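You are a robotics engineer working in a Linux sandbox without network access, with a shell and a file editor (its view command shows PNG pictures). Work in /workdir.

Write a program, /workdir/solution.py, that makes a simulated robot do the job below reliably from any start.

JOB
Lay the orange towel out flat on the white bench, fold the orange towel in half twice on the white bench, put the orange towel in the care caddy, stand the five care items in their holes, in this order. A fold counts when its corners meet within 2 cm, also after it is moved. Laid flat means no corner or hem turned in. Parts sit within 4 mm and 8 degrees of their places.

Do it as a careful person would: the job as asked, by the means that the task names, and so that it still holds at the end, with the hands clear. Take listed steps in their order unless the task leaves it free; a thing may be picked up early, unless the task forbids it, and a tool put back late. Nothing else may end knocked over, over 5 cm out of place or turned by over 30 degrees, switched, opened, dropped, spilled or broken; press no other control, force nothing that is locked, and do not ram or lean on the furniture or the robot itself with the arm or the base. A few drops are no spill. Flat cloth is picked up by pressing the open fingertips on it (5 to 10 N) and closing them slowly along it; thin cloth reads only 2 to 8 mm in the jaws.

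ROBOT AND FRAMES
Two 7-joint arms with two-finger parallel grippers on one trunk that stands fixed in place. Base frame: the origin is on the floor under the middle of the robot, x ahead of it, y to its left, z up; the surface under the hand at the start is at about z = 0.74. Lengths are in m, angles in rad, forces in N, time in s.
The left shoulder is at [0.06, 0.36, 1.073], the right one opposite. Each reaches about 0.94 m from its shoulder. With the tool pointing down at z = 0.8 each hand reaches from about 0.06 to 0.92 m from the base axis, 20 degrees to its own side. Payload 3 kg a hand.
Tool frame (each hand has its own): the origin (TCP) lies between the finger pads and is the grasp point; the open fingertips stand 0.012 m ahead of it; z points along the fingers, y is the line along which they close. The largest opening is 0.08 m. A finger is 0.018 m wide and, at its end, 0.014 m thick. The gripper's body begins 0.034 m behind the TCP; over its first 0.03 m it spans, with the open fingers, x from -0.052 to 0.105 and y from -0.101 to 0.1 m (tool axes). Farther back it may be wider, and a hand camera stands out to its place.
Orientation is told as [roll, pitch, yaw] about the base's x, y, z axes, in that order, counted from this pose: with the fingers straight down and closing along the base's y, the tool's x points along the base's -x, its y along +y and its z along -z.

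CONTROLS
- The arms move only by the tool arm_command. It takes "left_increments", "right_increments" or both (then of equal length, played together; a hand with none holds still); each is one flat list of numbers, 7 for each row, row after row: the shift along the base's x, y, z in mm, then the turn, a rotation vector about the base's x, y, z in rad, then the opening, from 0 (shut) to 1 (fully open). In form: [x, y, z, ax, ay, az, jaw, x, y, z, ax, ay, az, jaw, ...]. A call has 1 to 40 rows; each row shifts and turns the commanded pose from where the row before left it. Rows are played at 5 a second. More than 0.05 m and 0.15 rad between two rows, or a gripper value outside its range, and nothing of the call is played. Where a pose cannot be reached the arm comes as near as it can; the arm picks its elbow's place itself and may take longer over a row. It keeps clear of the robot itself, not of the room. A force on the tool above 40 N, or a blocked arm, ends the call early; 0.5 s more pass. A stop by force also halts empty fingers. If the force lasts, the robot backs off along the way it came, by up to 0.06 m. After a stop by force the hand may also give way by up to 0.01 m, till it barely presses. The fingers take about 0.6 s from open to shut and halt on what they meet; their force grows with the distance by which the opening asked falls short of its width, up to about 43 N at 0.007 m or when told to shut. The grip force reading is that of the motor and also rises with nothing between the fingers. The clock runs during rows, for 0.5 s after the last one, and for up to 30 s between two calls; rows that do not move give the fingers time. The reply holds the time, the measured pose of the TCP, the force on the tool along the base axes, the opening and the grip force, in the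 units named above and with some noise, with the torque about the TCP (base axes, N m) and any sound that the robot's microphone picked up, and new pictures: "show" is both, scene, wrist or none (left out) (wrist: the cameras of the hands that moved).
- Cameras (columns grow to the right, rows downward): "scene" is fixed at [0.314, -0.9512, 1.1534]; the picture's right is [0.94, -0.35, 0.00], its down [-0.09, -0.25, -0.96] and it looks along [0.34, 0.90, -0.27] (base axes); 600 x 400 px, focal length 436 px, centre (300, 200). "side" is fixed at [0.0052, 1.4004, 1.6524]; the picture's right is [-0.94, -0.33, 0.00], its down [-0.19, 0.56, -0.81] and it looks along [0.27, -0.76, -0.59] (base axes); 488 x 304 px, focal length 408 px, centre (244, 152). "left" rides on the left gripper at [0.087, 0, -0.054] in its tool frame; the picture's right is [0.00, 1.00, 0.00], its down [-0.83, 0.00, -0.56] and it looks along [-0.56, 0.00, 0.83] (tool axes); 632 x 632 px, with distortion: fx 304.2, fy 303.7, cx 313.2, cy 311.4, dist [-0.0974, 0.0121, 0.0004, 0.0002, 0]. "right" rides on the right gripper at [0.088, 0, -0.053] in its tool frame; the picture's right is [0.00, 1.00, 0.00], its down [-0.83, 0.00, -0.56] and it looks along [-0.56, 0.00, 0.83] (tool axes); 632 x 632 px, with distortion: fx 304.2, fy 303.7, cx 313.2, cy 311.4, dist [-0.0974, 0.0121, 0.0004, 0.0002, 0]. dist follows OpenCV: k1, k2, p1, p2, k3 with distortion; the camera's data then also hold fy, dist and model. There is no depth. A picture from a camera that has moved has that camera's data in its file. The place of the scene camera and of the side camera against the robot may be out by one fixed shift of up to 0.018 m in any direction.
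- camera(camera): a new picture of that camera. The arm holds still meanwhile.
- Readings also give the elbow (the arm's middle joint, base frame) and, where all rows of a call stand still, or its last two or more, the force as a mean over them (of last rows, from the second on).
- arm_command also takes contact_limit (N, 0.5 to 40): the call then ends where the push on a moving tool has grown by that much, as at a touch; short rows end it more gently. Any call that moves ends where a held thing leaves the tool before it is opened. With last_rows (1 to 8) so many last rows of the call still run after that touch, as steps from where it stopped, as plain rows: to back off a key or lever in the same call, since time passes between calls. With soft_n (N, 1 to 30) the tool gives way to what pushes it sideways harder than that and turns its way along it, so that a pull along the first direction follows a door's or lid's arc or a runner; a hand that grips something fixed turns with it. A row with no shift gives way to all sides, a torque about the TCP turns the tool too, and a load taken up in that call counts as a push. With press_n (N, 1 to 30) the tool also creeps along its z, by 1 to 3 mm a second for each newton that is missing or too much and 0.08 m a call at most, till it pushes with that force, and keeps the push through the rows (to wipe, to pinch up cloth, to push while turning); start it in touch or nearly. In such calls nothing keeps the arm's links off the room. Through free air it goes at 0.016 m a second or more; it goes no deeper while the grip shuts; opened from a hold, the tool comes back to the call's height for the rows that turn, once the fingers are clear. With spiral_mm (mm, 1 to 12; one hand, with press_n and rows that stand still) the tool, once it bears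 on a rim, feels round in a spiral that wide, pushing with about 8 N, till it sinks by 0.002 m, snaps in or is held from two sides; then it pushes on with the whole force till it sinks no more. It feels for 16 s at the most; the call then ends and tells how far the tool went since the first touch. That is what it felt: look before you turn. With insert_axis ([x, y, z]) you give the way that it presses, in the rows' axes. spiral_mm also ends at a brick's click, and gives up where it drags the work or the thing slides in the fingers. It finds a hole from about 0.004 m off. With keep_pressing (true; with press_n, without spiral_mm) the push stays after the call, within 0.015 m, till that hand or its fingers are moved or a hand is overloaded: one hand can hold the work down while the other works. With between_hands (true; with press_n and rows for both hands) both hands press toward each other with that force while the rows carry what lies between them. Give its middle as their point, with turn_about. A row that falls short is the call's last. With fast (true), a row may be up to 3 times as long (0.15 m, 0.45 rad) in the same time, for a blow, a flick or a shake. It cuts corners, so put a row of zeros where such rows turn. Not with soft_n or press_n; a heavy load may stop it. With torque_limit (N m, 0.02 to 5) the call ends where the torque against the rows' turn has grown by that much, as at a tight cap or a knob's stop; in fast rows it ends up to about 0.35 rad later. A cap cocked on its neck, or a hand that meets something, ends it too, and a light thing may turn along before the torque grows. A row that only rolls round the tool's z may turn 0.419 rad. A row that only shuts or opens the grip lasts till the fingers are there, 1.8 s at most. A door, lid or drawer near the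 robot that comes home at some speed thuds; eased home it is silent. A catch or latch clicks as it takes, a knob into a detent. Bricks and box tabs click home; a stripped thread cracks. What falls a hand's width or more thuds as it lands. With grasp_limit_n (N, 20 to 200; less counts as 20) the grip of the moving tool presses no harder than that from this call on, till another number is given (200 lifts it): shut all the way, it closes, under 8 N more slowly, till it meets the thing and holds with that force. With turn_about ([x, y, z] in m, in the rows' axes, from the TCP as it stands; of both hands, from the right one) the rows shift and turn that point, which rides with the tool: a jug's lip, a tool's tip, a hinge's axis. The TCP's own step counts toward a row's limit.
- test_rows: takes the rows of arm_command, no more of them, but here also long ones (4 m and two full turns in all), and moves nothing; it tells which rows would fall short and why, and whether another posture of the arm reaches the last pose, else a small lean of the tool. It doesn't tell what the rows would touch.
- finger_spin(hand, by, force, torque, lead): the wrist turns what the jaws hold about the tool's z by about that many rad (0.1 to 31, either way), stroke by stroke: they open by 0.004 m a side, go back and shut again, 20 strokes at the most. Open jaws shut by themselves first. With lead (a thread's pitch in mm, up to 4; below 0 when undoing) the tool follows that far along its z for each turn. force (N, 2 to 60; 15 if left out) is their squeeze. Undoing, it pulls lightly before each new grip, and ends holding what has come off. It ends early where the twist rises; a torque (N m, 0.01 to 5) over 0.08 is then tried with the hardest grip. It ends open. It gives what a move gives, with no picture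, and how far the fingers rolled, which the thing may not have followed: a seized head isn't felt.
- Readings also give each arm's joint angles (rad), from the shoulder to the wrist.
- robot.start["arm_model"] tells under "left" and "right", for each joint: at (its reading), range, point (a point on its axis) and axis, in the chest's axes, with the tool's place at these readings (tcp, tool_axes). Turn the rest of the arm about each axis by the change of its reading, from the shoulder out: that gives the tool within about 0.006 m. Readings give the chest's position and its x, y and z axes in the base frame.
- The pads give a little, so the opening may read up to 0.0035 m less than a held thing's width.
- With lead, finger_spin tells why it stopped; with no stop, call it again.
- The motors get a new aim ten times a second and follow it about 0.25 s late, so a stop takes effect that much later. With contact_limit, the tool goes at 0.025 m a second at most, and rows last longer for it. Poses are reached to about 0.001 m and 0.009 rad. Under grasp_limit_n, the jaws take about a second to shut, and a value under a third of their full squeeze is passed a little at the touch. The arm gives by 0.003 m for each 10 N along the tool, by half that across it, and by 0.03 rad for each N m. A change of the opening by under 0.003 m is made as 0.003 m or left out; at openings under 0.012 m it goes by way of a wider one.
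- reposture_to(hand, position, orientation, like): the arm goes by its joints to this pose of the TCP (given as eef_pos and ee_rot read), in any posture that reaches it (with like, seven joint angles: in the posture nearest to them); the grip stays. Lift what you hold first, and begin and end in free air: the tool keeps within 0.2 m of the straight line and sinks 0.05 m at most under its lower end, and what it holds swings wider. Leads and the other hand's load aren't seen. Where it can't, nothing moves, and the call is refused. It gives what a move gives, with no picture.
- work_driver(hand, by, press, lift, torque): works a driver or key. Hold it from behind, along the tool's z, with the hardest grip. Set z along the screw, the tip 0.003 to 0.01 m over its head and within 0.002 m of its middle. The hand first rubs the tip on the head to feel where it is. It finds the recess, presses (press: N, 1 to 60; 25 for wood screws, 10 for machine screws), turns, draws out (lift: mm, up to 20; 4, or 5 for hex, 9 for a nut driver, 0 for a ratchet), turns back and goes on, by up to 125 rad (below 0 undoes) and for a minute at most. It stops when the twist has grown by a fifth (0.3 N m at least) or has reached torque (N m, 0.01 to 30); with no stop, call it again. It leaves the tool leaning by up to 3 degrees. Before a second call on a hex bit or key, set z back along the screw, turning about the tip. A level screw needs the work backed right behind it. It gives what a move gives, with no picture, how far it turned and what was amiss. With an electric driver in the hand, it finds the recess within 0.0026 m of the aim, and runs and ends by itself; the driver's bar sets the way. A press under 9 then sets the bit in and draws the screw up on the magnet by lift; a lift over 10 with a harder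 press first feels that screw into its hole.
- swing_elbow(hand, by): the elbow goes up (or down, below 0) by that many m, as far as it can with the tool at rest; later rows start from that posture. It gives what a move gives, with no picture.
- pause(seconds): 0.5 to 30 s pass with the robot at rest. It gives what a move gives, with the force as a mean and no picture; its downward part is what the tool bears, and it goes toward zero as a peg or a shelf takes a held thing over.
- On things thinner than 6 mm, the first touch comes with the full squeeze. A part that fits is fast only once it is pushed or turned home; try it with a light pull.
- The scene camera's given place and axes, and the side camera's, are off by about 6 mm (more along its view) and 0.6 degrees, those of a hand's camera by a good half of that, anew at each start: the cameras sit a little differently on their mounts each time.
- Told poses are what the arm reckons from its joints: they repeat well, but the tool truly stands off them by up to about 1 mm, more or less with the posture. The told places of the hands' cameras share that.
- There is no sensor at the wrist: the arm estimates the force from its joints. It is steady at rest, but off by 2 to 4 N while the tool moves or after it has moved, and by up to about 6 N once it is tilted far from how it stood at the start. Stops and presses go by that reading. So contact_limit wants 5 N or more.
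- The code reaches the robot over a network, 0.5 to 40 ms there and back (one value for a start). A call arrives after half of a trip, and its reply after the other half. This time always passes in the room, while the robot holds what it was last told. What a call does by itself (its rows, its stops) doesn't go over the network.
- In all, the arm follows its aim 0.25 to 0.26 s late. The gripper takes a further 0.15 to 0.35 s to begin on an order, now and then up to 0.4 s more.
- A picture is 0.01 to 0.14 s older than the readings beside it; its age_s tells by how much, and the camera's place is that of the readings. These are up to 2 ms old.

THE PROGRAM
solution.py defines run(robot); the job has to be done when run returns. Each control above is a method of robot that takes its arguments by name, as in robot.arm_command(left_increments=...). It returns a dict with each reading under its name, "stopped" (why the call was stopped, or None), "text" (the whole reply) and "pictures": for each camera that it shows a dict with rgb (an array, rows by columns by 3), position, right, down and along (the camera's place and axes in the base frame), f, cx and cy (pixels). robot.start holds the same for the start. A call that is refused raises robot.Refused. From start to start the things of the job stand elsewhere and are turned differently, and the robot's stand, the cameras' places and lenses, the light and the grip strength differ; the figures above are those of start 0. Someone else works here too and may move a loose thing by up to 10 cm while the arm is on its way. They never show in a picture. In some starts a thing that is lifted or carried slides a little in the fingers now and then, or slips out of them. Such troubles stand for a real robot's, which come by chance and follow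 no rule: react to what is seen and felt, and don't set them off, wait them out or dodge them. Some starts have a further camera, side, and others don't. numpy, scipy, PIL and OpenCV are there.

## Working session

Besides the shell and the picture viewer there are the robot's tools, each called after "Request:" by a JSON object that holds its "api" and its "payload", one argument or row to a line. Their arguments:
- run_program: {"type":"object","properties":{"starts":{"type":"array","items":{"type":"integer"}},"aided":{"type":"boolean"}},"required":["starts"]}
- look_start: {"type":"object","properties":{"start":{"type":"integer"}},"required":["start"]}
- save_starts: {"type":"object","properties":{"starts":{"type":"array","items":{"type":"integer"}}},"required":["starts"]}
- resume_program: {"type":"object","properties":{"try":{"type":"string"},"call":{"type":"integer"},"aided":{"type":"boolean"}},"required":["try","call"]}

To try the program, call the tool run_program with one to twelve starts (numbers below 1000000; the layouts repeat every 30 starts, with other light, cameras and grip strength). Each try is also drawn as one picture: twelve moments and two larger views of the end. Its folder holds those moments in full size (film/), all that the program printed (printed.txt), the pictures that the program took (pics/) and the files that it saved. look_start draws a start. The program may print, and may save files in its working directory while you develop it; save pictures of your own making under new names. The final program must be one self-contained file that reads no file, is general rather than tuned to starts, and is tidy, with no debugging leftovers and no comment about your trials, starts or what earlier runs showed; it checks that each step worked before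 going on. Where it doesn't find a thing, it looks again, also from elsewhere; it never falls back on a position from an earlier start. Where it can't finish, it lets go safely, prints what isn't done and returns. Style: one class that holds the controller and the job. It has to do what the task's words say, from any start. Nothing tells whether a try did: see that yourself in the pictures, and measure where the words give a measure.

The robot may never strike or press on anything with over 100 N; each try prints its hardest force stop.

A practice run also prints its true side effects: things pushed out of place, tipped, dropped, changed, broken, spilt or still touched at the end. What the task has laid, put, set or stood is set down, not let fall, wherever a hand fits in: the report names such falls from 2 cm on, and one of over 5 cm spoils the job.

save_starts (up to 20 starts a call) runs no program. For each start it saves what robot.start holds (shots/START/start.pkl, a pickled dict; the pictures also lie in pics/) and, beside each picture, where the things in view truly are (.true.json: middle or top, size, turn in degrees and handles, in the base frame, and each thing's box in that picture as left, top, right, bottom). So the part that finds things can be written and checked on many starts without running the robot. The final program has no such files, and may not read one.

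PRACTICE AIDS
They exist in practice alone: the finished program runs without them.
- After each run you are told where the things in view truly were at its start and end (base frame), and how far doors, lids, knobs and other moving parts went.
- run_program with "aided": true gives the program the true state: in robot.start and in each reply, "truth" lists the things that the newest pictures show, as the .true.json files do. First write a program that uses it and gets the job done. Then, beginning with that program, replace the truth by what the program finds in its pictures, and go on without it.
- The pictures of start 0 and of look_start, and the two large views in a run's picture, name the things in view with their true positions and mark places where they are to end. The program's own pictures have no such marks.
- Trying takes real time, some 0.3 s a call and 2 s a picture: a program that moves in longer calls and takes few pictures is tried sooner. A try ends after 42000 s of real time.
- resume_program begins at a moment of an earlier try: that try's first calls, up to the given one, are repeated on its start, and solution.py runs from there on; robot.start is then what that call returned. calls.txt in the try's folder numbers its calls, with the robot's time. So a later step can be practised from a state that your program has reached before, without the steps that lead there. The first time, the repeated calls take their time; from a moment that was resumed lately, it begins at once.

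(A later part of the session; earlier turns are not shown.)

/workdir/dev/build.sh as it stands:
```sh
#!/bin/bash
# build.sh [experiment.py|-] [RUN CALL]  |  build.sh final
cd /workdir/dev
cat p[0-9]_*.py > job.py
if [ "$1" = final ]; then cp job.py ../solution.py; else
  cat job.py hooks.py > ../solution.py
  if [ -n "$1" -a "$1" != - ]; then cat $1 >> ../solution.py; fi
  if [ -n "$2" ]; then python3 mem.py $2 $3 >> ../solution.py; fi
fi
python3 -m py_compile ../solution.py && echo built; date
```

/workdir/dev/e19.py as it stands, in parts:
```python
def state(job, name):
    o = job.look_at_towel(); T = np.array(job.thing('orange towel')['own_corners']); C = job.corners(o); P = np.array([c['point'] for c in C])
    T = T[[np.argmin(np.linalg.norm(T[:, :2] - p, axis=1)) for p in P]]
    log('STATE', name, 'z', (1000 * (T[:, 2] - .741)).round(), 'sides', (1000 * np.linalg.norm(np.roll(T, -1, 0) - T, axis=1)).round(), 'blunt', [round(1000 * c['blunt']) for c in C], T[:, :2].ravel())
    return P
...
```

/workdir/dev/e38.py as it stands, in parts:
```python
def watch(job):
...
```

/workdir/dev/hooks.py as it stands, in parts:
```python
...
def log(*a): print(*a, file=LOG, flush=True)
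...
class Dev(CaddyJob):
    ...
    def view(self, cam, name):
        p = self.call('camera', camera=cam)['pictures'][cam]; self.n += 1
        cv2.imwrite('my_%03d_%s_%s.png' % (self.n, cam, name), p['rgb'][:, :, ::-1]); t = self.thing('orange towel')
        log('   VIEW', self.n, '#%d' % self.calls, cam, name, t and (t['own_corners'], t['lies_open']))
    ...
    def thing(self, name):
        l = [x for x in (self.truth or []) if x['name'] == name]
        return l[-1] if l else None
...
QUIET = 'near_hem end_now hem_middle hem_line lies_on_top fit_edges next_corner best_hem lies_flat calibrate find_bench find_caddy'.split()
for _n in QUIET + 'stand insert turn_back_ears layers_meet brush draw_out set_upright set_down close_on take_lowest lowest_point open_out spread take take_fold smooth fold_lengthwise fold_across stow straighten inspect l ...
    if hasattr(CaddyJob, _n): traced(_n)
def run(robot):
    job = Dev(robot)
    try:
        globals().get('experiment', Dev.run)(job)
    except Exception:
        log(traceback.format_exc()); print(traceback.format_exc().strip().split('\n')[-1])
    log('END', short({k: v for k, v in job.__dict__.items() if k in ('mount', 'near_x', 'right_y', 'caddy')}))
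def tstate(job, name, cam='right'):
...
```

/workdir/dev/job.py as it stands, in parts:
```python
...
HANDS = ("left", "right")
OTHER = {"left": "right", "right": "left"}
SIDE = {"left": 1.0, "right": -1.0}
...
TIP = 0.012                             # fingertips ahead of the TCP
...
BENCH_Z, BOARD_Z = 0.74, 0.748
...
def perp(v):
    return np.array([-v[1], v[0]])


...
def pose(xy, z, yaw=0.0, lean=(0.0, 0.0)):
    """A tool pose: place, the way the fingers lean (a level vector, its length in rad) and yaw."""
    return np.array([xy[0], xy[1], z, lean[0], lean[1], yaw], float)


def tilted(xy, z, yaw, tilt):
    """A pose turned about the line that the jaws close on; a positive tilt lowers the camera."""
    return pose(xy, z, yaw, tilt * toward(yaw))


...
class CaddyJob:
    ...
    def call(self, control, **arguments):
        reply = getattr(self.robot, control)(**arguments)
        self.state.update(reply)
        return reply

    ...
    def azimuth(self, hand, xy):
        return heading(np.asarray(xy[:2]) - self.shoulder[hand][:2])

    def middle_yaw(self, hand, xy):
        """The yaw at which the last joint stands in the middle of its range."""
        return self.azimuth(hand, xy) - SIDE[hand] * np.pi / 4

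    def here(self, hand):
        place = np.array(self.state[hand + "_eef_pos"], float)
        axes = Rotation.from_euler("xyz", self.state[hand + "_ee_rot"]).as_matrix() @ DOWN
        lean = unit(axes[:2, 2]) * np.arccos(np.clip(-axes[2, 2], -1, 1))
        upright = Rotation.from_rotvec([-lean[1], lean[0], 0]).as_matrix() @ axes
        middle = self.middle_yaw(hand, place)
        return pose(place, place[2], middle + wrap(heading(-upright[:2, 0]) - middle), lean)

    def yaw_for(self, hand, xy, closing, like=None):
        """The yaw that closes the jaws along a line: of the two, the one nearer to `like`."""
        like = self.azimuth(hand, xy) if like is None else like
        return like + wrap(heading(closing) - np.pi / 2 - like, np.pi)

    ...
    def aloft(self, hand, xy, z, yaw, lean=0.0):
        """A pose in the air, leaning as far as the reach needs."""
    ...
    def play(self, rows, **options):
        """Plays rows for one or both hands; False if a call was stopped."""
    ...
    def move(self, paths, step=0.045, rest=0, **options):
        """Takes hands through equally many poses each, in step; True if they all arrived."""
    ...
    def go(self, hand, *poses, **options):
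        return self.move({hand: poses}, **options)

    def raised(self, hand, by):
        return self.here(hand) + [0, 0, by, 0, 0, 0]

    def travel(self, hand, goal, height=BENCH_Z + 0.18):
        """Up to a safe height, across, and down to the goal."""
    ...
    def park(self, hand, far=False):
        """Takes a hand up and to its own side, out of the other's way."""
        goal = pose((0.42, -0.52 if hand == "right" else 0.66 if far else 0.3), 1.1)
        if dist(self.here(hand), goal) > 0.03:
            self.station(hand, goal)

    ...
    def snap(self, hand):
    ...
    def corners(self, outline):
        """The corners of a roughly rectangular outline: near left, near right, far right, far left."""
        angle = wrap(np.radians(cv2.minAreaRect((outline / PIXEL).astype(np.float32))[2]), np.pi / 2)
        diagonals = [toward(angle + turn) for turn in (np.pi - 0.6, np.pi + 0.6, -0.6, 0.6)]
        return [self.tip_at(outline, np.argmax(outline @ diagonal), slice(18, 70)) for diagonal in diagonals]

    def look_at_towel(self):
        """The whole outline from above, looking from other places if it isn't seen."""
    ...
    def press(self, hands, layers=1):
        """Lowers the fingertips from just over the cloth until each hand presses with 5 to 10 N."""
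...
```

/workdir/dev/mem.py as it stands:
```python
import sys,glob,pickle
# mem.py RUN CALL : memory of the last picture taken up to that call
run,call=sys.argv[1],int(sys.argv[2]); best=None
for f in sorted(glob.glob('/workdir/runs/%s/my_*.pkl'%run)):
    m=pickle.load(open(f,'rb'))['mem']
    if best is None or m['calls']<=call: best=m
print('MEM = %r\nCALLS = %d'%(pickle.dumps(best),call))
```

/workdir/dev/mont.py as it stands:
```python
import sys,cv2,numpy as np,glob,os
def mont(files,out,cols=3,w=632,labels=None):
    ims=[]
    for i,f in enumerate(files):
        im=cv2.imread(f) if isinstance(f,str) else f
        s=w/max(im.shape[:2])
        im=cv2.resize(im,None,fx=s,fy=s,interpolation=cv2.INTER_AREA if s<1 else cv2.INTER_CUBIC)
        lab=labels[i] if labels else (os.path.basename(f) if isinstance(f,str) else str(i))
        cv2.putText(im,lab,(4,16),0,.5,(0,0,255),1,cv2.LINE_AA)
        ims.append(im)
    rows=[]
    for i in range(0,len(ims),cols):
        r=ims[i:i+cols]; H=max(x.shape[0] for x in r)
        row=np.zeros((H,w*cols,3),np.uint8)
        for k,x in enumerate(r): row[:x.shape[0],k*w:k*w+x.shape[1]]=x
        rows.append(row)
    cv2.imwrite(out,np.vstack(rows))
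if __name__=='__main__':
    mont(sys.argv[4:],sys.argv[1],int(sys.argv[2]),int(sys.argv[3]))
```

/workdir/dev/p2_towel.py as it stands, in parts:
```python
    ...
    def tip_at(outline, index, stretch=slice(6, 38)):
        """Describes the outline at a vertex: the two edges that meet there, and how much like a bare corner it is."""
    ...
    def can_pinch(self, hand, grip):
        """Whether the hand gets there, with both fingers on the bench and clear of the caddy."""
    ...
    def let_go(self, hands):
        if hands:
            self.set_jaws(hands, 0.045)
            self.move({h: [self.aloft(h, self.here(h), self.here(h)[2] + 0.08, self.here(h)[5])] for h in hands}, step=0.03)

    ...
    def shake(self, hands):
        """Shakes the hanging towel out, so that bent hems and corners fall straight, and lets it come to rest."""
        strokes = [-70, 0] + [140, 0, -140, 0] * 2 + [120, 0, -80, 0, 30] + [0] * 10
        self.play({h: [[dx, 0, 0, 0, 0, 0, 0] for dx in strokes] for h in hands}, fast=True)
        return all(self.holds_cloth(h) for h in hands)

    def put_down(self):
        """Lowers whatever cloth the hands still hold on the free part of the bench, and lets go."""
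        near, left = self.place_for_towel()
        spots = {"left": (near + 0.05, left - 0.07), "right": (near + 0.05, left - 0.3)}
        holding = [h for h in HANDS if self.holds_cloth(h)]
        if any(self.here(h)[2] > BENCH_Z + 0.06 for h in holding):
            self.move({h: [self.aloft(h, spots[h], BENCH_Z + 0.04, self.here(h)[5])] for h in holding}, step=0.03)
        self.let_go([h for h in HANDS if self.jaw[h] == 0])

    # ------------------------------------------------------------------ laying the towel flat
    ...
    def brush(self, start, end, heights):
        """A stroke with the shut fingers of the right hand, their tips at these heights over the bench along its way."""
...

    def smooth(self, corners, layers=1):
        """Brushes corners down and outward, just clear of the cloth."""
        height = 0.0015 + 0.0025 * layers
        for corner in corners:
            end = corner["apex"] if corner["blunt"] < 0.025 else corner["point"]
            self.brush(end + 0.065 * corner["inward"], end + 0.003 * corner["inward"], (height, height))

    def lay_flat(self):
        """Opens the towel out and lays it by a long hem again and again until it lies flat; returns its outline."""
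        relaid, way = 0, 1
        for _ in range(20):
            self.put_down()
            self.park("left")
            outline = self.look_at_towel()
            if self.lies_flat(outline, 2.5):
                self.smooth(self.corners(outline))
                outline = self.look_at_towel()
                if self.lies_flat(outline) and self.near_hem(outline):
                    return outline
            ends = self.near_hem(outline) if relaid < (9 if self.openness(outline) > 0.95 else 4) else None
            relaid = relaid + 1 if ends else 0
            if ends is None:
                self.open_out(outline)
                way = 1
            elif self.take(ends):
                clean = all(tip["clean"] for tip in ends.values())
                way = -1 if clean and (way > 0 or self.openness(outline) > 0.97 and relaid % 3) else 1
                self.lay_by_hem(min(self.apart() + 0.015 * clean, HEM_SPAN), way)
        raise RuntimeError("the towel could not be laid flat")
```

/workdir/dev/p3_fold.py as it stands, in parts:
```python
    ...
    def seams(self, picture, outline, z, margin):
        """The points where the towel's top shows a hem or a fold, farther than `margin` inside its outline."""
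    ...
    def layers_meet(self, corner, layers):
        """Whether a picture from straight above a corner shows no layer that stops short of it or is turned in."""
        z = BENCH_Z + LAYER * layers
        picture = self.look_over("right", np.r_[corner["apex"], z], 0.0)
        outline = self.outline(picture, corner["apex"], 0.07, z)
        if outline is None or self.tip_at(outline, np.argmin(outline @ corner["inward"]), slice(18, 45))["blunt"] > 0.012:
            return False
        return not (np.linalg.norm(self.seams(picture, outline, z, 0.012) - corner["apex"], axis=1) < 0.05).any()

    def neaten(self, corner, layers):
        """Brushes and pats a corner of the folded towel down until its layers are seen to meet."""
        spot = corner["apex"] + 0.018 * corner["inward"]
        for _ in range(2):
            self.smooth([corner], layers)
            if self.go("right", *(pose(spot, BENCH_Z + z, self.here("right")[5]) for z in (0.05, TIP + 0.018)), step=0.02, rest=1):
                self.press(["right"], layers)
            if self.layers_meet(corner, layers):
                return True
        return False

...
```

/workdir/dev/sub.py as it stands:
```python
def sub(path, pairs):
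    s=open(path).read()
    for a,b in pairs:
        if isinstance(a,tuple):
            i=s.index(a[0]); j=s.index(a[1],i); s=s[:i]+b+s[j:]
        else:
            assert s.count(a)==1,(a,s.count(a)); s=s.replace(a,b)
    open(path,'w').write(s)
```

View /workdir/v/a.png

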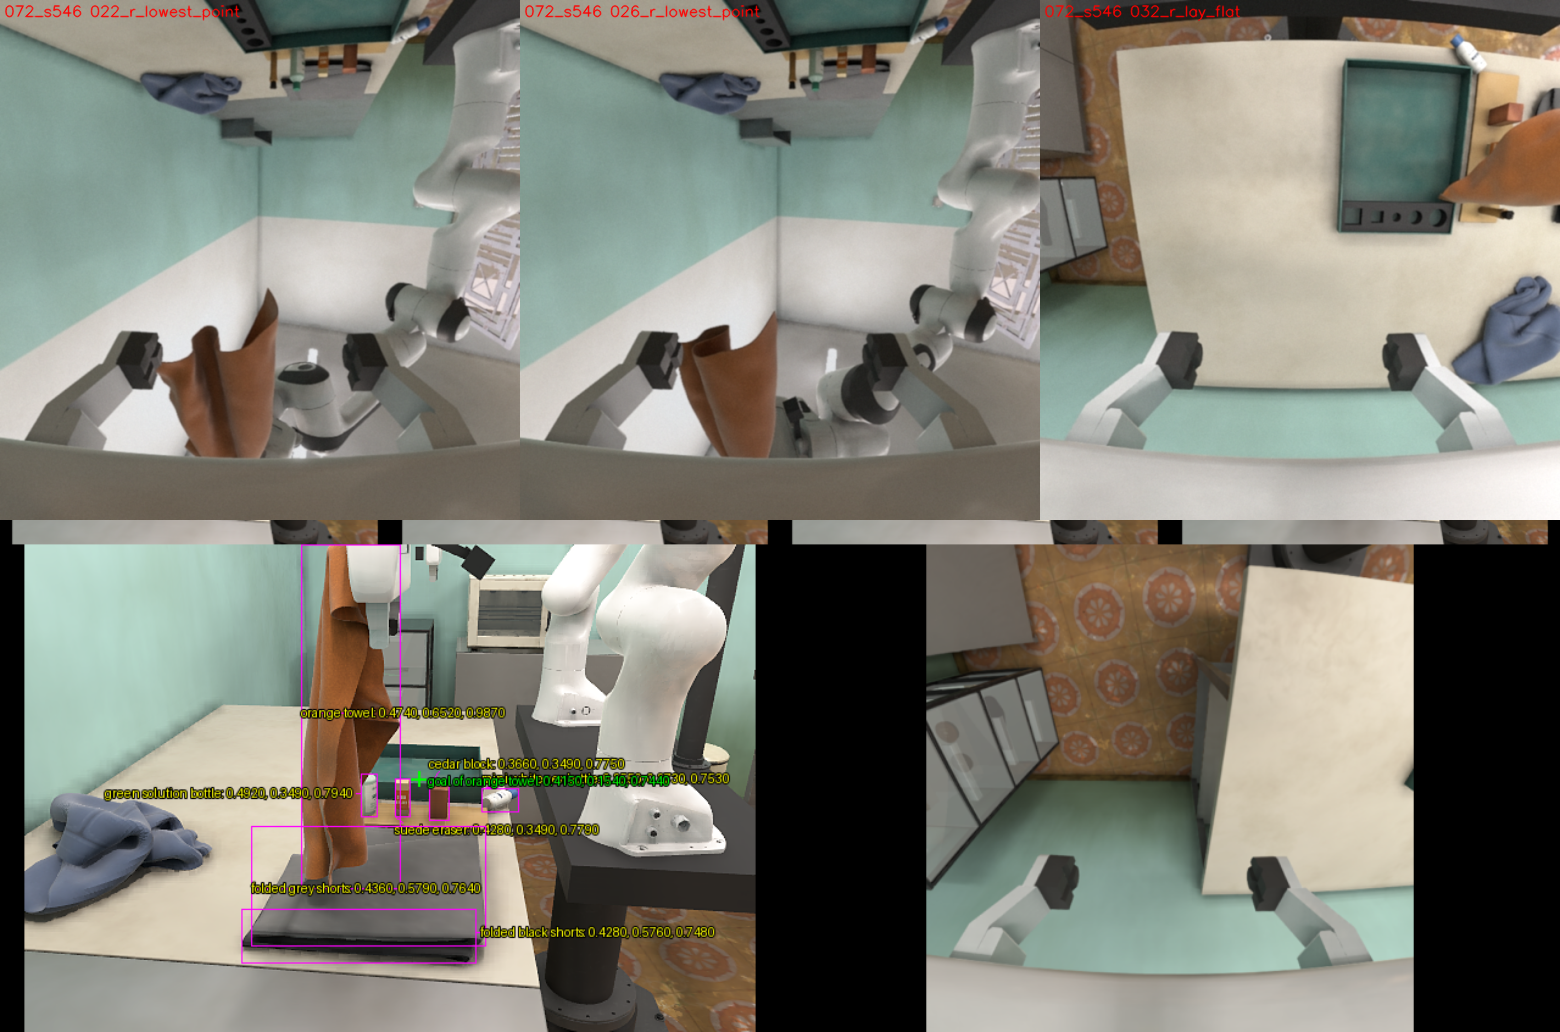

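```bash
cd /workdir/runs; grep -n '< lay_flat' 072_start549/log.txt 072_start547/log.txt 072_start544/log.txt | head -4; cd ../dev; cat > e39.py <<'E'
def arch(self, corner, overlap, gap0, gap1):
    inward = corner["inward"]; spot = corner["apex"] + (overlap + gap0 / 2) * inward
    yaw = self.yaw_for("right", spot, inward, self.middle_yaw("right", spot)); start = spot + 0.035 * inward
    self.jaw["right"] = gap0
    if not (self.travel("right", pose(start, BENCH_Z + 0.04, yaw), BENCH_Z + 0.075)
            and self.go("right", pose(start, BENCH_Z + TIP + 0.004, yaw), pose(spot, BENCH_Z + TIP + 0.004, yaw), step=0.012, rest=1)):
        return
    self.press(["right"])
    self.play({"right": [[0] * 6 + [gap] for gap in (gap0, (gap0 + gap1) / 2, gap1, gap1)]})
    zs(self, 'closed'); self.view('right', 'arch')
    self.play({"right": [[0] * 6 + [gap] for gap in ((gap0 + gap1) / 2, gap0, gap0)]})
    self.go("right", self.raised("right", 0.04), step=0.015)
def zs(job, name):
    job.call('camera', camera='right'); T = np.array(job.thing('orange towel')['own_corners'])
    T = T[[np.argmax(T[:, :2] @ d) for d in ([-1, 1], [-1, -1], [1, -1], [1, 1])]]
    if name == 'start': job.Z0 = T
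    log('Z', name, (1000 * (T - np.c_[job.Z0[:, :2], [0.741] * 4])).round().astype(int).tolist())
def experiment(job):
    o = job.look_at_towel(); C = job.corners(o); zs(job, 'start')
    for k, a in ((0, (0.008, 0.03, 0.02)), (0, (0.008, 0.03, 0.012)), (3, (0.008, 0.03, 0.016)), (1, (0.008, 0.03, 0.016))):
        arch(job, C[k], *a); zs(job, 'after %d %s' % (k, a))
    job.look_at_towel()
E
N=$(grep -m1 '< lay_flat' ../runs/072_start549/log.txt | sed 's/.*#\([0-9]*\).*/\1/'); echo $N; ./build.sh e39.py 072_start549 $N
```

```text
072_start549/log.txt:131:< lay_flat <(1373, 2)> t=186 #86 real=663
072_start549/log.txt:596:< lay_flat <(1362, 2)> t=854 #388 real=2904
072_start549/log.txt:1009:< lay_flat <(1368, 2)> t=1474 #675 real=5010
072_start549/log.txt:1355:< lay_flat <(1369, 2)> t=1974 #913 real=6304
86
built
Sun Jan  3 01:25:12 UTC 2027
```

Request:
{"api": "resume_program", "payload": {
  "try": "072_start549",
  "call": 86,
  "aided": true
}}

```text
start 549: the program ran to its end; ended at 257 s after 47 calls; force stops 0; side effects: none; picture: runs/073_start549/film.png
truly, at the start (base frame, m): orange towel middle [0.484, -0.299, 0.761], its own corners [[0.514, -0.404, 0.753], [0.458, -0.339, 0.741], [0.578, -0.239, 0.741], [0.428, -0.313, 0.741]], 18% lying open; white bench top [0.64, 0.079, 0.74], turned 90.0 degrees; care caddy top [0.415, 0.054, 0.744], turned 90.0 degrees; green solution bottle middle [0.492, 0.249, 0.794], turned -90.0 degrees; mini whitener bottle middle [0.306, 0.249, 0.788], turned -90.0 degrees; round dauber brush middle [0.552, 0.249, 0.79], turned -90.0 degrees; suede eraser middle [0.447, 0.246, 0.779], turned 13.0 degrees; cedar block middle [0.366, 0.249, 0.775], turned -90.0 degrees; stock board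 middle [0.43, 0.249, 0.744], turned -90.0 degrees; care caddy middle [0.445, 0.054, 0.758], turned -90.0 degrees; folded grey shorts middle [0.436, 0.479, 0.764], turned -89.0 degrees; folded black shorts middle [0.428, 0.476, 0.748], turned -91.0 degrees
truly, at the end (base frame, m): orange towel middle [0.561, -0.287, 0.741], its own corners [[0.414, -0.477, 0.748], [0.701, -0.486, 0.742], [0.716, -0.095, 0.744], [0.427, -0.088, 0.743]], 100% lying open; white bench top [0.64, 0.079, 0.74], turned 90.0 degrees; care caddy top [0.415, 0.054, 0.744], turned 90.0 degrees; green solution bottle middle [0.492, 0.249, 0.794], turned -90.0 degrees; mini whitener bottle middle [0.306, 0.249, 0.788], turned -90.0 degrees; round dauber brush middle [0.552, 0.249, 0.79], turned -90.0 degrees; suede eraser middle [0.447, 0.246, 0.779], turned 13.0 degrees; cedar block middle [0.366, 0.249, 0.775], turned -90.0 degrees; stock board middle [0.43, 0.249, 0.744], turned -90.0 degrees; folded grey shorts middle [0.436, 0.479, 0.764], turned -89.0 degrees; folded black shorts middle [0.428, 0.476, 0.748], turned -91.0 degrees; care caddy middle [0.445, 0.054, 0.758], turned -90.0 degrees
```

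```bash
cd /workdir/runs; grep -E '^Z|TEXT' 073_start549/log.txt | cut -c1-150; cd ../dev; python3 - <<'E'
import glob,cv2
from mont import mont
mont([cv2.imread(f)[300:520,190:440] for f in sorted(glob.glob('/workdir/runs/073_start549/my_*arch.png'))],'/workdir/v/a.png',4,380)
E
```

```text
Z start [[0, 0, 15], [0, 0, 4], [0, 0, 1], [0, 0, 5]]
Z closed [[1, -1, -1], [-1, 2, 4], [-2, 1, 1], [-1, 2, 6]]
Z after 0 (0.008, 0.03, 0.02) [[-3, 4, 0], [-1, 2, 4], [-2, 1, 1], [-1, 2, 6]]
Z closed [[0, 0, -1], [-6, 10, 4], [-8, 9, 1], [-7, 10, 6]]
Z after 0 (0.008, 0.03, 0.012) [[-7, 9, 1], [-6, 10, 4], [-8, 9, 1], [-7, 10, 6]]
Z closed [[3, 19, 2], [0, 21, 4], [-2, 16, 1], [-6, 10, 0]]
Z after 3 (0.008, 0.03, 0.016) [[3, 19, 2], [0, 21, 4], [-2, 16, 1], [2, 15, 3]]
Z closed [[-1, 14, 2], [15, 28, 11], [-8, 9, 1], [-2, 9, 3]]
Z after 1 (0.008, 0.03, 0.016) [[-1, 14, 2], [1, 19, 7], [-8, 9, 1], [-2, 9, 3]]
```

View /workdir/v/a.png

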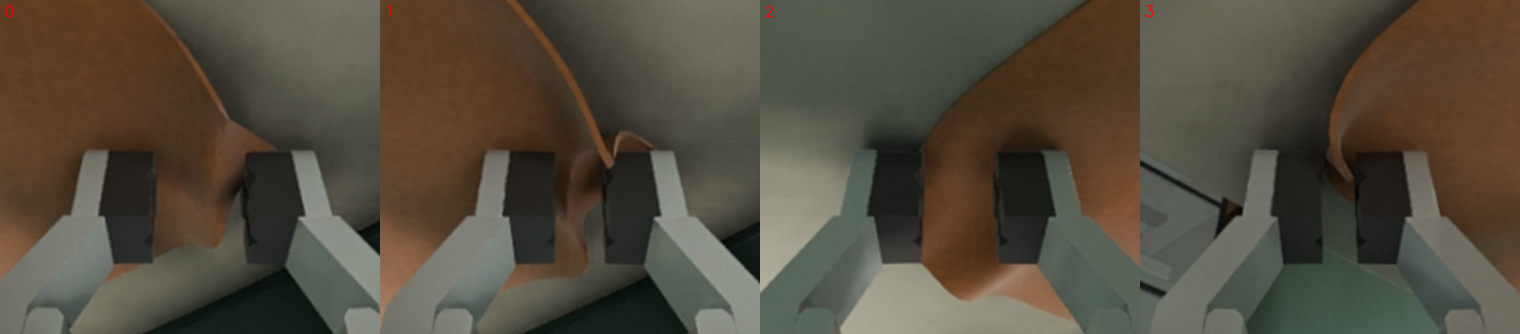

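```bash
cd /workdir/dev; python3 - <<'E'
from sub import sub
sub('p2_towel.py', [
(('''    def smooth(self, corners, layers=1):''','''    def lay_flat(self):'''),
'''    def uncurl(self, corner):
        """Strokes a corner flat with the open fingers, then arches it a little between them, against its curl."""
        inward, gap = corner["inward"], 0.03
        yaw = self.yaw_for("right", corner["apex"], inward, self.middle_yaw("right", corner["apex"]))
        self.jaw["right"] = gap
        self.travel("right", self.aloft("right", corner["apex"] + 0.03 * inward, BENCH_Z + 0.1, yaw), BENCH_Z + 0.1)
        outline = self.outline(self.snap("right"), corner["apex"], 0.09)
        if outline is None:
            return
        seen = self.tip_at(outline, np.argmin(outline @ inward), slice(18, 60))
        spot = seen["apex"] + (0.008 + gap / 2) * inward
        stroke = [pose(spot + back * inward, BENCH_Z + TIP + z, yaw) for back, z in ((0.045, 0.03), (0.045, 0.004), (0.0, 0.004))]
        if (seen["blunt"] < 0.025 and self.can_pinch("right", (spot, perp(inward), None))
                and self.go("right", *stroke, step=0.012, rest=1)):
            self.press(["right"])
            self.play({"right": [[0] * 6 + [gap - less] for less in (0, 0.005, 0.01, 0.01, 0.005, 0, 0)]})
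        self.go("right", self.raised("right", 0.04), step=0.015)

'''),
('''                self.smooth(self.corners(outline))
''','''                for corner in self.corners(outline):
                    self.uncurl(corner)
'''),
('''        self.play({h: [[dx, 0, 0, 0, 0, 0, 0] for dx in strokes] for h in hands}, fast=True)''',
 '''        self.play({h: [[dx, 0, 0, 0, 0, 0, self.jaw[h]] for dx in strokes] for h in hands}, fast=True)'''),
('''        if any(self.here(h)[2] > BENCH_Z + 0.06 for h in holding):
            self.move({h: [self.aloft(h, spots[h], BENCH_Z + 0.04, self.here(h)[5])] for h in holding}, step=0.03)
        self.let_go([h for h in HANDS if self.jaw[h] == 0])
''','''        level = [h for h in holding if np.linalg.norm(self.here(h)[3:5]) > 1.0]
        if any(self.here(h)[2] > BENCH_Z + 0.06 for h in holding):
            self.move({h: [self.aloft(h, spots[h], BENCH_Z + 0.04, self.here(h)[5])] for h in holding}, step=0.03)
        self.let_go([h for h in HANDS if self.jaw[h] == 0])
        for hand in level:      # the towel may have caught on the back of the hand, which is therefore turned down
            self.park(OTHER[hand])
            upright = pose((near + 0.12, left - 0.18), BENCH_Z + 0.2, SIDE[hand] * np.pi / 2)
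            self.go(hand, upright, tilted(upright, upright[2], upright[5], -1.0))
            self.shake([hand])
            self.go(hand, upright)
'''),
])
sub('p3_fold.py', [
('''        spot = corner["apex"] + 0.018 * corner["inward"]
        for _ in range(2):
            self.smooth([corner], layers)
''','''        start, spot, end = (corner["apex"] + inside * corner["inward"] for inside in (0.065, 0.018, 0.003))
        for _ in range(2):
            self.brush(start, end, [0.0015 + 0.0025 * layers] * 2)
'''),
('self.seams(picture, outline, z, 0.012)','self.seams(picture, outline, z, 0.014)'),
])
E
cat > e40.py <<'E'
def experiment(job):
    job.put_down(); job.view('left', 'after'); job.park('left'); job.look_at_towel()
E
./build.sh e40.py 072_start546 86
```

```text
built
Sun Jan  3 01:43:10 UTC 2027
```

Request:
{"api": "resume_program", "payload": {
  "try": "072_start546",
  "call": 86,
  "aided": true
}}

```text
start 546: the program ran to its end; ended at 176 s after 13 calls; force stops 0; side effects: none; picture: runs/074_start546/film.png
truly, at the start (base frame, m): orange towel middle [0.435, -0.168, 0.762], its own corners [[0.5, -0.262, 0.747], [0.428, -0.226, 0.741], [0.477, -0.081, 0.76], [0.421, -0.173, 0.741]], 20% lying open; white bench top [0.64, 0.179, 0.74], turned 90.0 degrees; care caddy top [0.415, 0.154, 0.744], turned 90.0 degrees; green solution bottle middle [0.492, 0.349, 0.794], turned -90.0 degrees; mini whitener bottle middle [0.255, 0.273, 0.753], turned 139.0 degrees; round dauber brush middle [0.552, 0.349, 0.79], turned -90.0 degrees; suede eraser middle [0.428, 0.349, 0.779], turned -90.0 degrees; cedar block middle [0.366, 0.349, 0.775], turned -90.0 degrees; stock board middle [0.43, 0.349, 0.744], turned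 -90.0 degrees; care caddy middle [0.445, 0.154, 0.758], turned -90.0 degrees; folded grey shorts middle [0.436, 0.579, 0.764], turned -89.0 degrees; folded black shorts middle [0.428, 0.576, 0.748], turned -91.0 degrees; blue work shorts middle [0.862, 0.533, 0.768], its own corners (two of the hem, then the upper outer ends) [[0.907, 0.486, 0.741], [0.894, 0.594, 0.741], [0.912, 0.584, 0.764], [0.949, 0.532, 0.743]], the middle of its top edge [0.868, 0.623, 0.776], 24% lying open
truly, at the end (base frame, m): orange towel middle [0.576, -0.092, 0.758], its own corners [[0.521, -0.086, 0.746], [0.539, -0.185, 0.741], [0.553, -0.123, 0.818], [0.485, 0.006, 0.747]], 28% lying open; white bench top [0.64, 0.179, 0.74], turned 90.0 degrees; care caddy top [0.415, 0.154, 0.744], turned 90.0 degrees; green solution bottle middle [0.492, 0.349, 0.794], turned -90.0 degrees; mini whitener bottle middle [0.255, 0.273, 0.753], turned 139.0 degrees; round dauber brush middle [0.552, 0.349, 0.79], turned -90.0 degrees; suede eraser middle [0.428, 0.349, 0.779], turned -90.0 degrees; cedar block middle [0.366, 0.349, 0.775], turned -90.0 degrees; stock board middle [0.43, 0.349, 0.744], turned -90.0 degrees; care caddy middle [0.445, 0.154, 0.758], turned -90.0 degrees; folded grey shorts middle [0.436, 0.579, 0.764], turned -89.0 degrees
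```

```bash
cd /workdir/runs; cut -c1-230 074_start546/log.txt | tail -22
```

```text
      #87 t=147.6 l[ 0.481 -0.065  0.779  0.006  0.001 -0.506] F[-2.9, -1.2, 1.2] w0.0022 g25  Q [ 0.53  0.64  0.25  2.   -0.3   0.52  0.49]
      #88 t=149.1 l[ 0.481 -0.065  0.779  0.005  0.002 -0.506] F[-1.8, -1.2, 0.7] w0.0444 g0  Q [ 0.53  0.64  0.25  2.   -0.31  0.52  0.49]
      #89 t=150.2 l[ 0.481 -0.065  0.859  0.001 -0.003 -0.506] F[-0.9, 1.0, 1.0] w0.0444 g0  Q [ 0.48  0.47  0.31  2.04 -0.23  0.66  0.44]
      #90 t=154.6 r[ 0.42  -0.519  1.1    0.003 -0.004 -0.003] F[0.3, 1.9, 0.9] w0.0795 g0  Q [-0.23 -0.51 -0.17  2.49 -0.09  1.15 -0.34]
      #91 t=159.9 l[ 0.553 -0.175  0.94   0.003 -0.998 -4.709] F[-2.5, 0.5, 3.3] w0.0444 g0  Q [ 1.12  0.6  -0.45  1.8   1.75  0.84  1.04]
      #92 t=165.8 l[ 0.552 -0.176  0.94  -0.003 -0.998 -4.712] F[-3.7, 0.6, 1.6] w0.0444 g0 {'fast': True} Q [ 1.12  0.6  -0.45  1.8   1.74  0.84  1.04]
      #93 t=168.0 l[ 0.552 -0.174  0.938  0.003 -0.862 -3.827] F[0.0, 0.2, 3.9] w0.0444 g0  Q [ 1.16  0.6  -0.47  1.78  1.57  0.77  2.08]
      TEXT ['left hand out of reach, approached as far as the arm can: row 8 (row 8: joint 7 at its end (1 is at the shoulder); short by 0.002 m and 0.07 rad)']
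      #94 t=168.7 l[ 0.551 -0.174  0.938  0.03  -0.868 -3.8  ] F[-1.4, -0.5, 3.7] w0.0444 g0  Q [ 1.08  0.57 -0.36  1.79  1.56  0.7   2.07]
      TEXT ['left hand out of reach, approached as far as the arm can: row 1 (row 1: joint 7 at its end (1 is at the shoulder); short by 0.001 m and 0.087 rad)']
   VIEW 1 #95 left after ([[0.521, -0.086, 0.746], [0.539, -0.185, 0.741], [0.553, -0.123, 0.818], [0.485, 0.006, 0.747]], 0.28)
      #96 t=170.0 l[ 0.551 -0.173  0.938  0.03  -0.868 -3.8  ] F[-1.4, -0.6, 3.0] w0.0795 g0  Q [ 1.08  0.57 -0.36  1.79  1.56  0.7   2.07]
      TEXT ['left hand out of reach, approached as far as the arm can: row 1 (row 1: joint 7 at its end (1 is at the shoulder); short by 0.014 m and 0.105 rad)']
      #97 t=173.4 l[ 0.419  0.3    1.1   -0.002  0.002 -0.003] F[-1.0, -1.5, 2.1] w0.0795 g0 {'hand': 'left', 'position': [0.42, 0.3, 1.1], 'like': [-0.16510364454065926, -0.3, 0.0, 2.3, 0.0, 1.1, -0.16510364454065926], 'orientati
      #98 t=175.7 r[ 0.621 -0.195  1.19  -0.299 -0.005 -0.006] F[0.5, 0.4, 0.4] w0.0795 g0  Q [0.09 0.3  0.22 1.32 0.02 1.81 0.31]
   PIC 2 #99 right experiment ([[0.521, -0.086, 0.746], [0.539, -0.185, 0.741], [0.553, -0.123, 0.818], [0.485, 0.006, 0.747]], 0.28)
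END {mount: {left: [ 0.002 -0.001  0.003], right: [ 0.002 -0.002 -0.002]}, near_x: 0.2470, right_y: -0.4070, caddy: {middle: [0.438 0.155], along: [ 1.    -0.007]}}
```

```bash
cd /workdir/dev; python3 - <<'E'
from sub import sub
sub('p2_towel.py', [
('''            upright = pose((near + 0.12, left - 0.18), BENCH_Z + 0.2, SIDE[hand] * np.pi / 2)
            self.go(hand, upright, tilted(upright, upright[2], upright[5], -1.0))
            self.shake([hand])
            self.go(hand, upright)
''','''            xy = (near + 0.12, left - 0.22)
            self.go(hand, tilted(xy, BENCH_Z + 0.2, self.azimuth(hand, xy) - SIDE[hand] * np.pi, -1.0))
            self.shake([hand])
'''),
])
E
./build.sh e40.py 072_start546 86
```

```text
built
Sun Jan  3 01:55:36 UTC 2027
```

Request:
{"api": "resume_program", "payload": {
  "try": "072_start546",
  "call": 86,
  "aided": true
}}

```text
start 546: the program ran to its end; ended at 184 s after 11 calls; force stops 0; side effects: none; picture: runs/075_start546/film.png
truly, at the start (base frame, m): orange towel middle [0.435, -0.168, 0.762], its own corners [[0.5, -0.262, 0.747], [0.428, -0.226, 0.741], [0.477, -0.081, 0.76], [0.421, -0.173, 0.741]], 20% lying open; white bench top [0.64, 0.179, 0.74], turned 90.0 degrees; care caddy top [0.415, 0.154, 0.744], turned 90.0 degrees; green solution bottle middle [0.492, 0.349, 0.794], turned -90.0 degrees; mini whitener bottle middle [0.255, 0.273, 0.753], turned 139.0 degrees; round dauber brush middle [0.552, 0.349, 0.79], turned -90.0 degrees; suede eraser middle [0.428, 0.349, 0.779], turned -90.0 degrees; cedar block middle [0.366, 0.349, 0.775], turned -90.0 degrees; stock board middle [0.43, 0.349, 0.744], turned -90.0 degrees; care caddy middle [0.445, 0.154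, 0.758], turned -90.0 degrees; folded grey shorts middle [0.436, 0.579, 0.764], turned -89.0 degrees; folded black shorts middle [0.428, 0.576, 0.748], turned -91.0 degrees; blue work shorts middle [0.862, 0.533, 0.768], its own corners (two of the hem, then the upper outer ends) [[0.907, 0.486, 0.741], [0.894, 0.594, 0.741], [0.912, 0.584, 0.764], [0.949, 0.532, 0.743]], the middle of its top edge [0.868, 0.623, 0.776], 24% lying open
truly, at the end (base frame, m): orange towel middle [0.48, -0.164, 0.76], its own corners [[0.55, -0.092, 0.745], [0.465, -0.126, 0.742], [0.493, -0.114, 0.795], [0.482, -0.183, 0.785]], 20% lying open; white bench top [0.64, 0.179, 0.74], turned 90.0 degrees; care caddy top [0.415, 0.154, 0.744], turned 90.0 degrees; green solution bottle middle [0.492, 0.349, 0.794], turned -90.0 degrees; mini whitener bottle middle [0.255, 0.273, 0.753], turned 139.0 degrees; round dauber brush middle [0.552, 0.349, 0.79], turned -90.0 degrees; suede eraser middle [0.428, 0.349, 0.779], turned -90.0 degrees; cedar block middle [0.366, 0.349, 0.775], turned -90.0 degrees; stock board middle [0.43, 0.349, 0.744], turned -90.0 degrees; care caddy middle [0.445, 0.154, 0.758], turned -90.0 degrees; folded grey shorts middle [0.436, 0.579, 0.764], turned -89.0 degrees
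```

```bash
cd /workdir/runs; cut -c1-200 075_start546/log.txt | tail -9; cd ../dev; sed -i 's/turn_back_ears layers_meet brush/turn_back_ears layers_meet uncurl brush/' hooks.py; cat watch.txt > e41.py; cat >> e41.py <<'E'
ROUNDS = 2
def experiment(job):
    watch(job)
    if abs(job.state['time_s']) < 1 and not any('mini' in t['name'] and t.get('centre', [0, 0, 1])[2] < 0.77 for t in job.robot.start['truth']):
        Dev.stand_items = lambda self: None
    job.run()
    tstate(job, 'end', 'left')
E
./build.sh e41.py
```

```text
      #90 t=154.7 r[ 0.419 -0.52   1.1   -0.002 -0.002 -0.007] F[0.8, 2.0, 1.0] w0.0795 g0  Q [-0.24 -0.51 -0.16  2.49 -0.09  1.15 -0.34]
      #91 t=161.8 l[ 0.551 -0.216  0.94   0.651 -0.768 -3.999] F[-2.1, 0.9, 1.1] w0.0444 g0  Q [ 0.48  0.71  0.38  1.54 -2.58  0.09 -0.8 ]
      #92 t=168.2 l[ 0.551 -0.215  0.941  0.649 -0.766 -4.001] F[-2.6, 0.5, 1.9] w0.0444 g0 {'fast': True} Q [ 0.35  0.74  0.52  1.58 -2.46  0.14 -1.02]
   VIEW 1 #93 left after ([[0.55, -0.092, 0.745], [0.465, -0.126, 0.742], [0.493, -0.114, 0.795], [0.482, -0.183, 0.785]], 0.2)
      #94 t=176.0 l[ 0.421  0.299  1.099  0.005 -0.005  0.003] F[-0.1, 0.1, 2.2] w0.0795 g0  Q [-2.26  0.74  2.53  2.55 -0.42  1.25  0.54]
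      #95 t=181.2 l[ 0.421  0.299  1.099  0.005 -0.009  0.005] F[-1.5, -0.1, 0.8] w0.0795 g0 {'hand': 'left', 'position': [0.4214, 0.2993, 1.0992], 'like': [-0.1663596020593302, -0.3, 0.0, 2.3, 0.0, 1
      #96 t=183.5 r[ 0.621 -0.195  1.19  -0.299  0.001 -0.002] F[-1.4, 0.9, 0.8] w0.0795 g0  Q [0.08 0.3  0.22 1.32 0.02 1.8  0.3 ]
   PIC 2 #97 right experiment ([[0.55, -0.092, 0.745], [0.465, -0.126, 0.742], [0.493, -0.114, 0.795], [0.482, -0.183, 0.785]], 0.2)
END {mount: {left: [ 0.002 -0.001  0.003], right: [ 0.002 -0.002 -0.002]}, near_x: 0.2470, right_y: -0.4070, caddy: {middle: [0.438 0.155], along: [ 1.    -0.007]}}
built
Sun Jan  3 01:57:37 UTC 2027
```

```bash
cd /workdir/dev; sed -i 's/self.azimuth(hand, xy) - SIDE\[hand\] \* np.pi, -1.0))/self.azimuth(hand, xy) - SIDE[hand] * np.pi, -0.7))/' p2_towel.py; ./build.sh e40.py 072_start546 86
```

```text
built
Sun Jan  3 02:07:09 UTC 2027
```

Request:
{"api": "resume_program", "payload": {
  "try": "072_start546",
  "call": 86,
  "aided": true
}}

```text
start 546: the program ran to its end; ended at 180 s after 11 calls; force stops 0; side effects: none; picture: runs/076_start546/film.png
truly, at the start (base frame, m): orange towel middle [0.435, -0.168, 0.762], its own corners [[0.5, -0.262, 0.747], [0.428, -0.226, 0.741], [0.477, -0.081, 0.76], [0.421, -0.173, 0.741]], 20% lying open; white bench top [0.64, 0.179, 0.74], turned 90.0 degrees; care caddy top [0.415, 0.154, 0.744], turned 90.0 degrees; green solution bottle middle [0.492, 0.349, 0.794], turned -90.0 degrees; mini whitener bottle middle [0.255, 0.273, 0.753], turned 139.0 degrees; round dauber brush middle [0.552, 0.349, 0.79], turned -90.0 degrees; suede eraser middle [0.428, 0.349, 0.779], turned -90.0 degrees; cedar block middle [0.366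, 0.349, 0.775], turned -90.0 degrees; stock board middle [0.43, 0.349, 0.744], turned -90.0 degrees; care caddy middle [0.445, 0.154, 0.758], turned -90.0 degrees; folded grey shorts middle [0.436, 0.579, 0.764], turned -89.0 degrees; folded black shorts middle [0.428, 0.576, 0.748], turned -91.0 degrees; blue work shorts middle [0.862, 0.533, 0.768], its own corners (two of the hem, then the upper outer ends) [[0.907, 0.486, 0.741], [0.894, 0.594, 0.741], [0.912, 0.584, 0.764], [0.949, 0.532, 0.743]], the middle of its top edge [0.868, 0.623, 0.776], 24% lying open
truly, at the end (base frame, m): orange towel middle [0.447, -0.151, 0.757], its own corners [[0.56, -0.091, 0.742], [0.47, -0.13, 0.741], [0.472, -0.176, 0.755], [0.431, -0.126, 0.773]], 23% lying open; white bench top [0.64, 0.179, 0.74], turned 90.0 degrees; care caddy top [0.415, 0.154, 0.744], turned 90.0 degrees; green solution bottle middle [0.492, 0.349, 0.794], turned -90.0 degrees; mini whitener bottle middle [0.255, 0.273, 0.753], turned 139.0 degrees; round dauber brush middle [0.552, 0.349, 0.79], turned -90.0 degrees; suede eraser middle [0.428, 0.349, 0.779], turned -90.0 degrees; cedar block middle [0.366, 0.349, 0.775], turned -90.0 degrees; stock board middle [0.43, 0.349, 0.744], turned -90.0 degrees; care caddy middle [0.445, 0.154, 0.758], turned -90.0 degrees; folded grey shorts middle [0.436, 0.579, 0.764], turned -89.0 degrees
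```

```bash
cd /workdir/runs; cut -c1-160 076_start546/log.txt | tail -8; cd ../dev; ./build.sh e41.py
```

```text
      #91 t=161.2 l[ 0.551 -0.214  0.939  0.459 -0.535 -4.004] F[-1.6, 1.1, 1.7] w0.0444 g0  Q [ 0.27  0.74  0.59  1.72 -1.28  0.22 -2.22]
      #92 t=167.1 l[ 0.55  -0.214  0.939  0.458 -0.536 -4.001] F[-4.1, -1.5, 0.7] w0.0444 g0 {'fast': True} Q [ 0.3   0.72  0.56  1.72 -1.24  0.2  -2.23]
   VIEW 1 #93 left after ([[0.56, -0.091, 0.742], [0.47, -0.13, 0.741], [0.472, -0.176, 0.755], [0.431, -0.126, 0.773]], 0.23)
      #94 t=174.5 l[ 0.422  0.299  1.1    0.007 -0.002 -0.002] F[-0.8, -0.9, 0.6] w0.0795 g0  Q [-0.82 -0.9   0.8   2.52  0.62  1.37 -0.39]
      #95 t=176.6 l[ 0.422  0.299  1.1    0.007 -0.004 -0.   ] F[-1.4, 0.0, 1.9] w0.0795 g0 {'hand': 'left', 'position': [0.4219, 0.2994, 1.0997], 'like': [-0.1
      #96 t=179.7 r[ 0.622 -0.197  1.19  -0.302  0.     0.   ] F[-2.3, -0.3, 1.4] w0.0795 g0  Q [0.08 0.31 0.22 1.32 0.02 1.81 0.3 ]
   PIC 2 #97 right experiment ([[0.56, -0.091, 0.742], [0.47, -0.13, 0.741], [0.472, -0.176, 0.755], [0.431, -0.126, 0.773]], 0.23)
END {mount: {left: [ 0.002 -0.001  0.003], right: [ 0.002 -0.002 -0.002]}, near_x: 0.2470, right_y: -0.4070, caddy: {middle: [0.438 0.155], along: [ 1.    -0.00
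built
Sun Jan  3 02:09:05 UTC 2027
```

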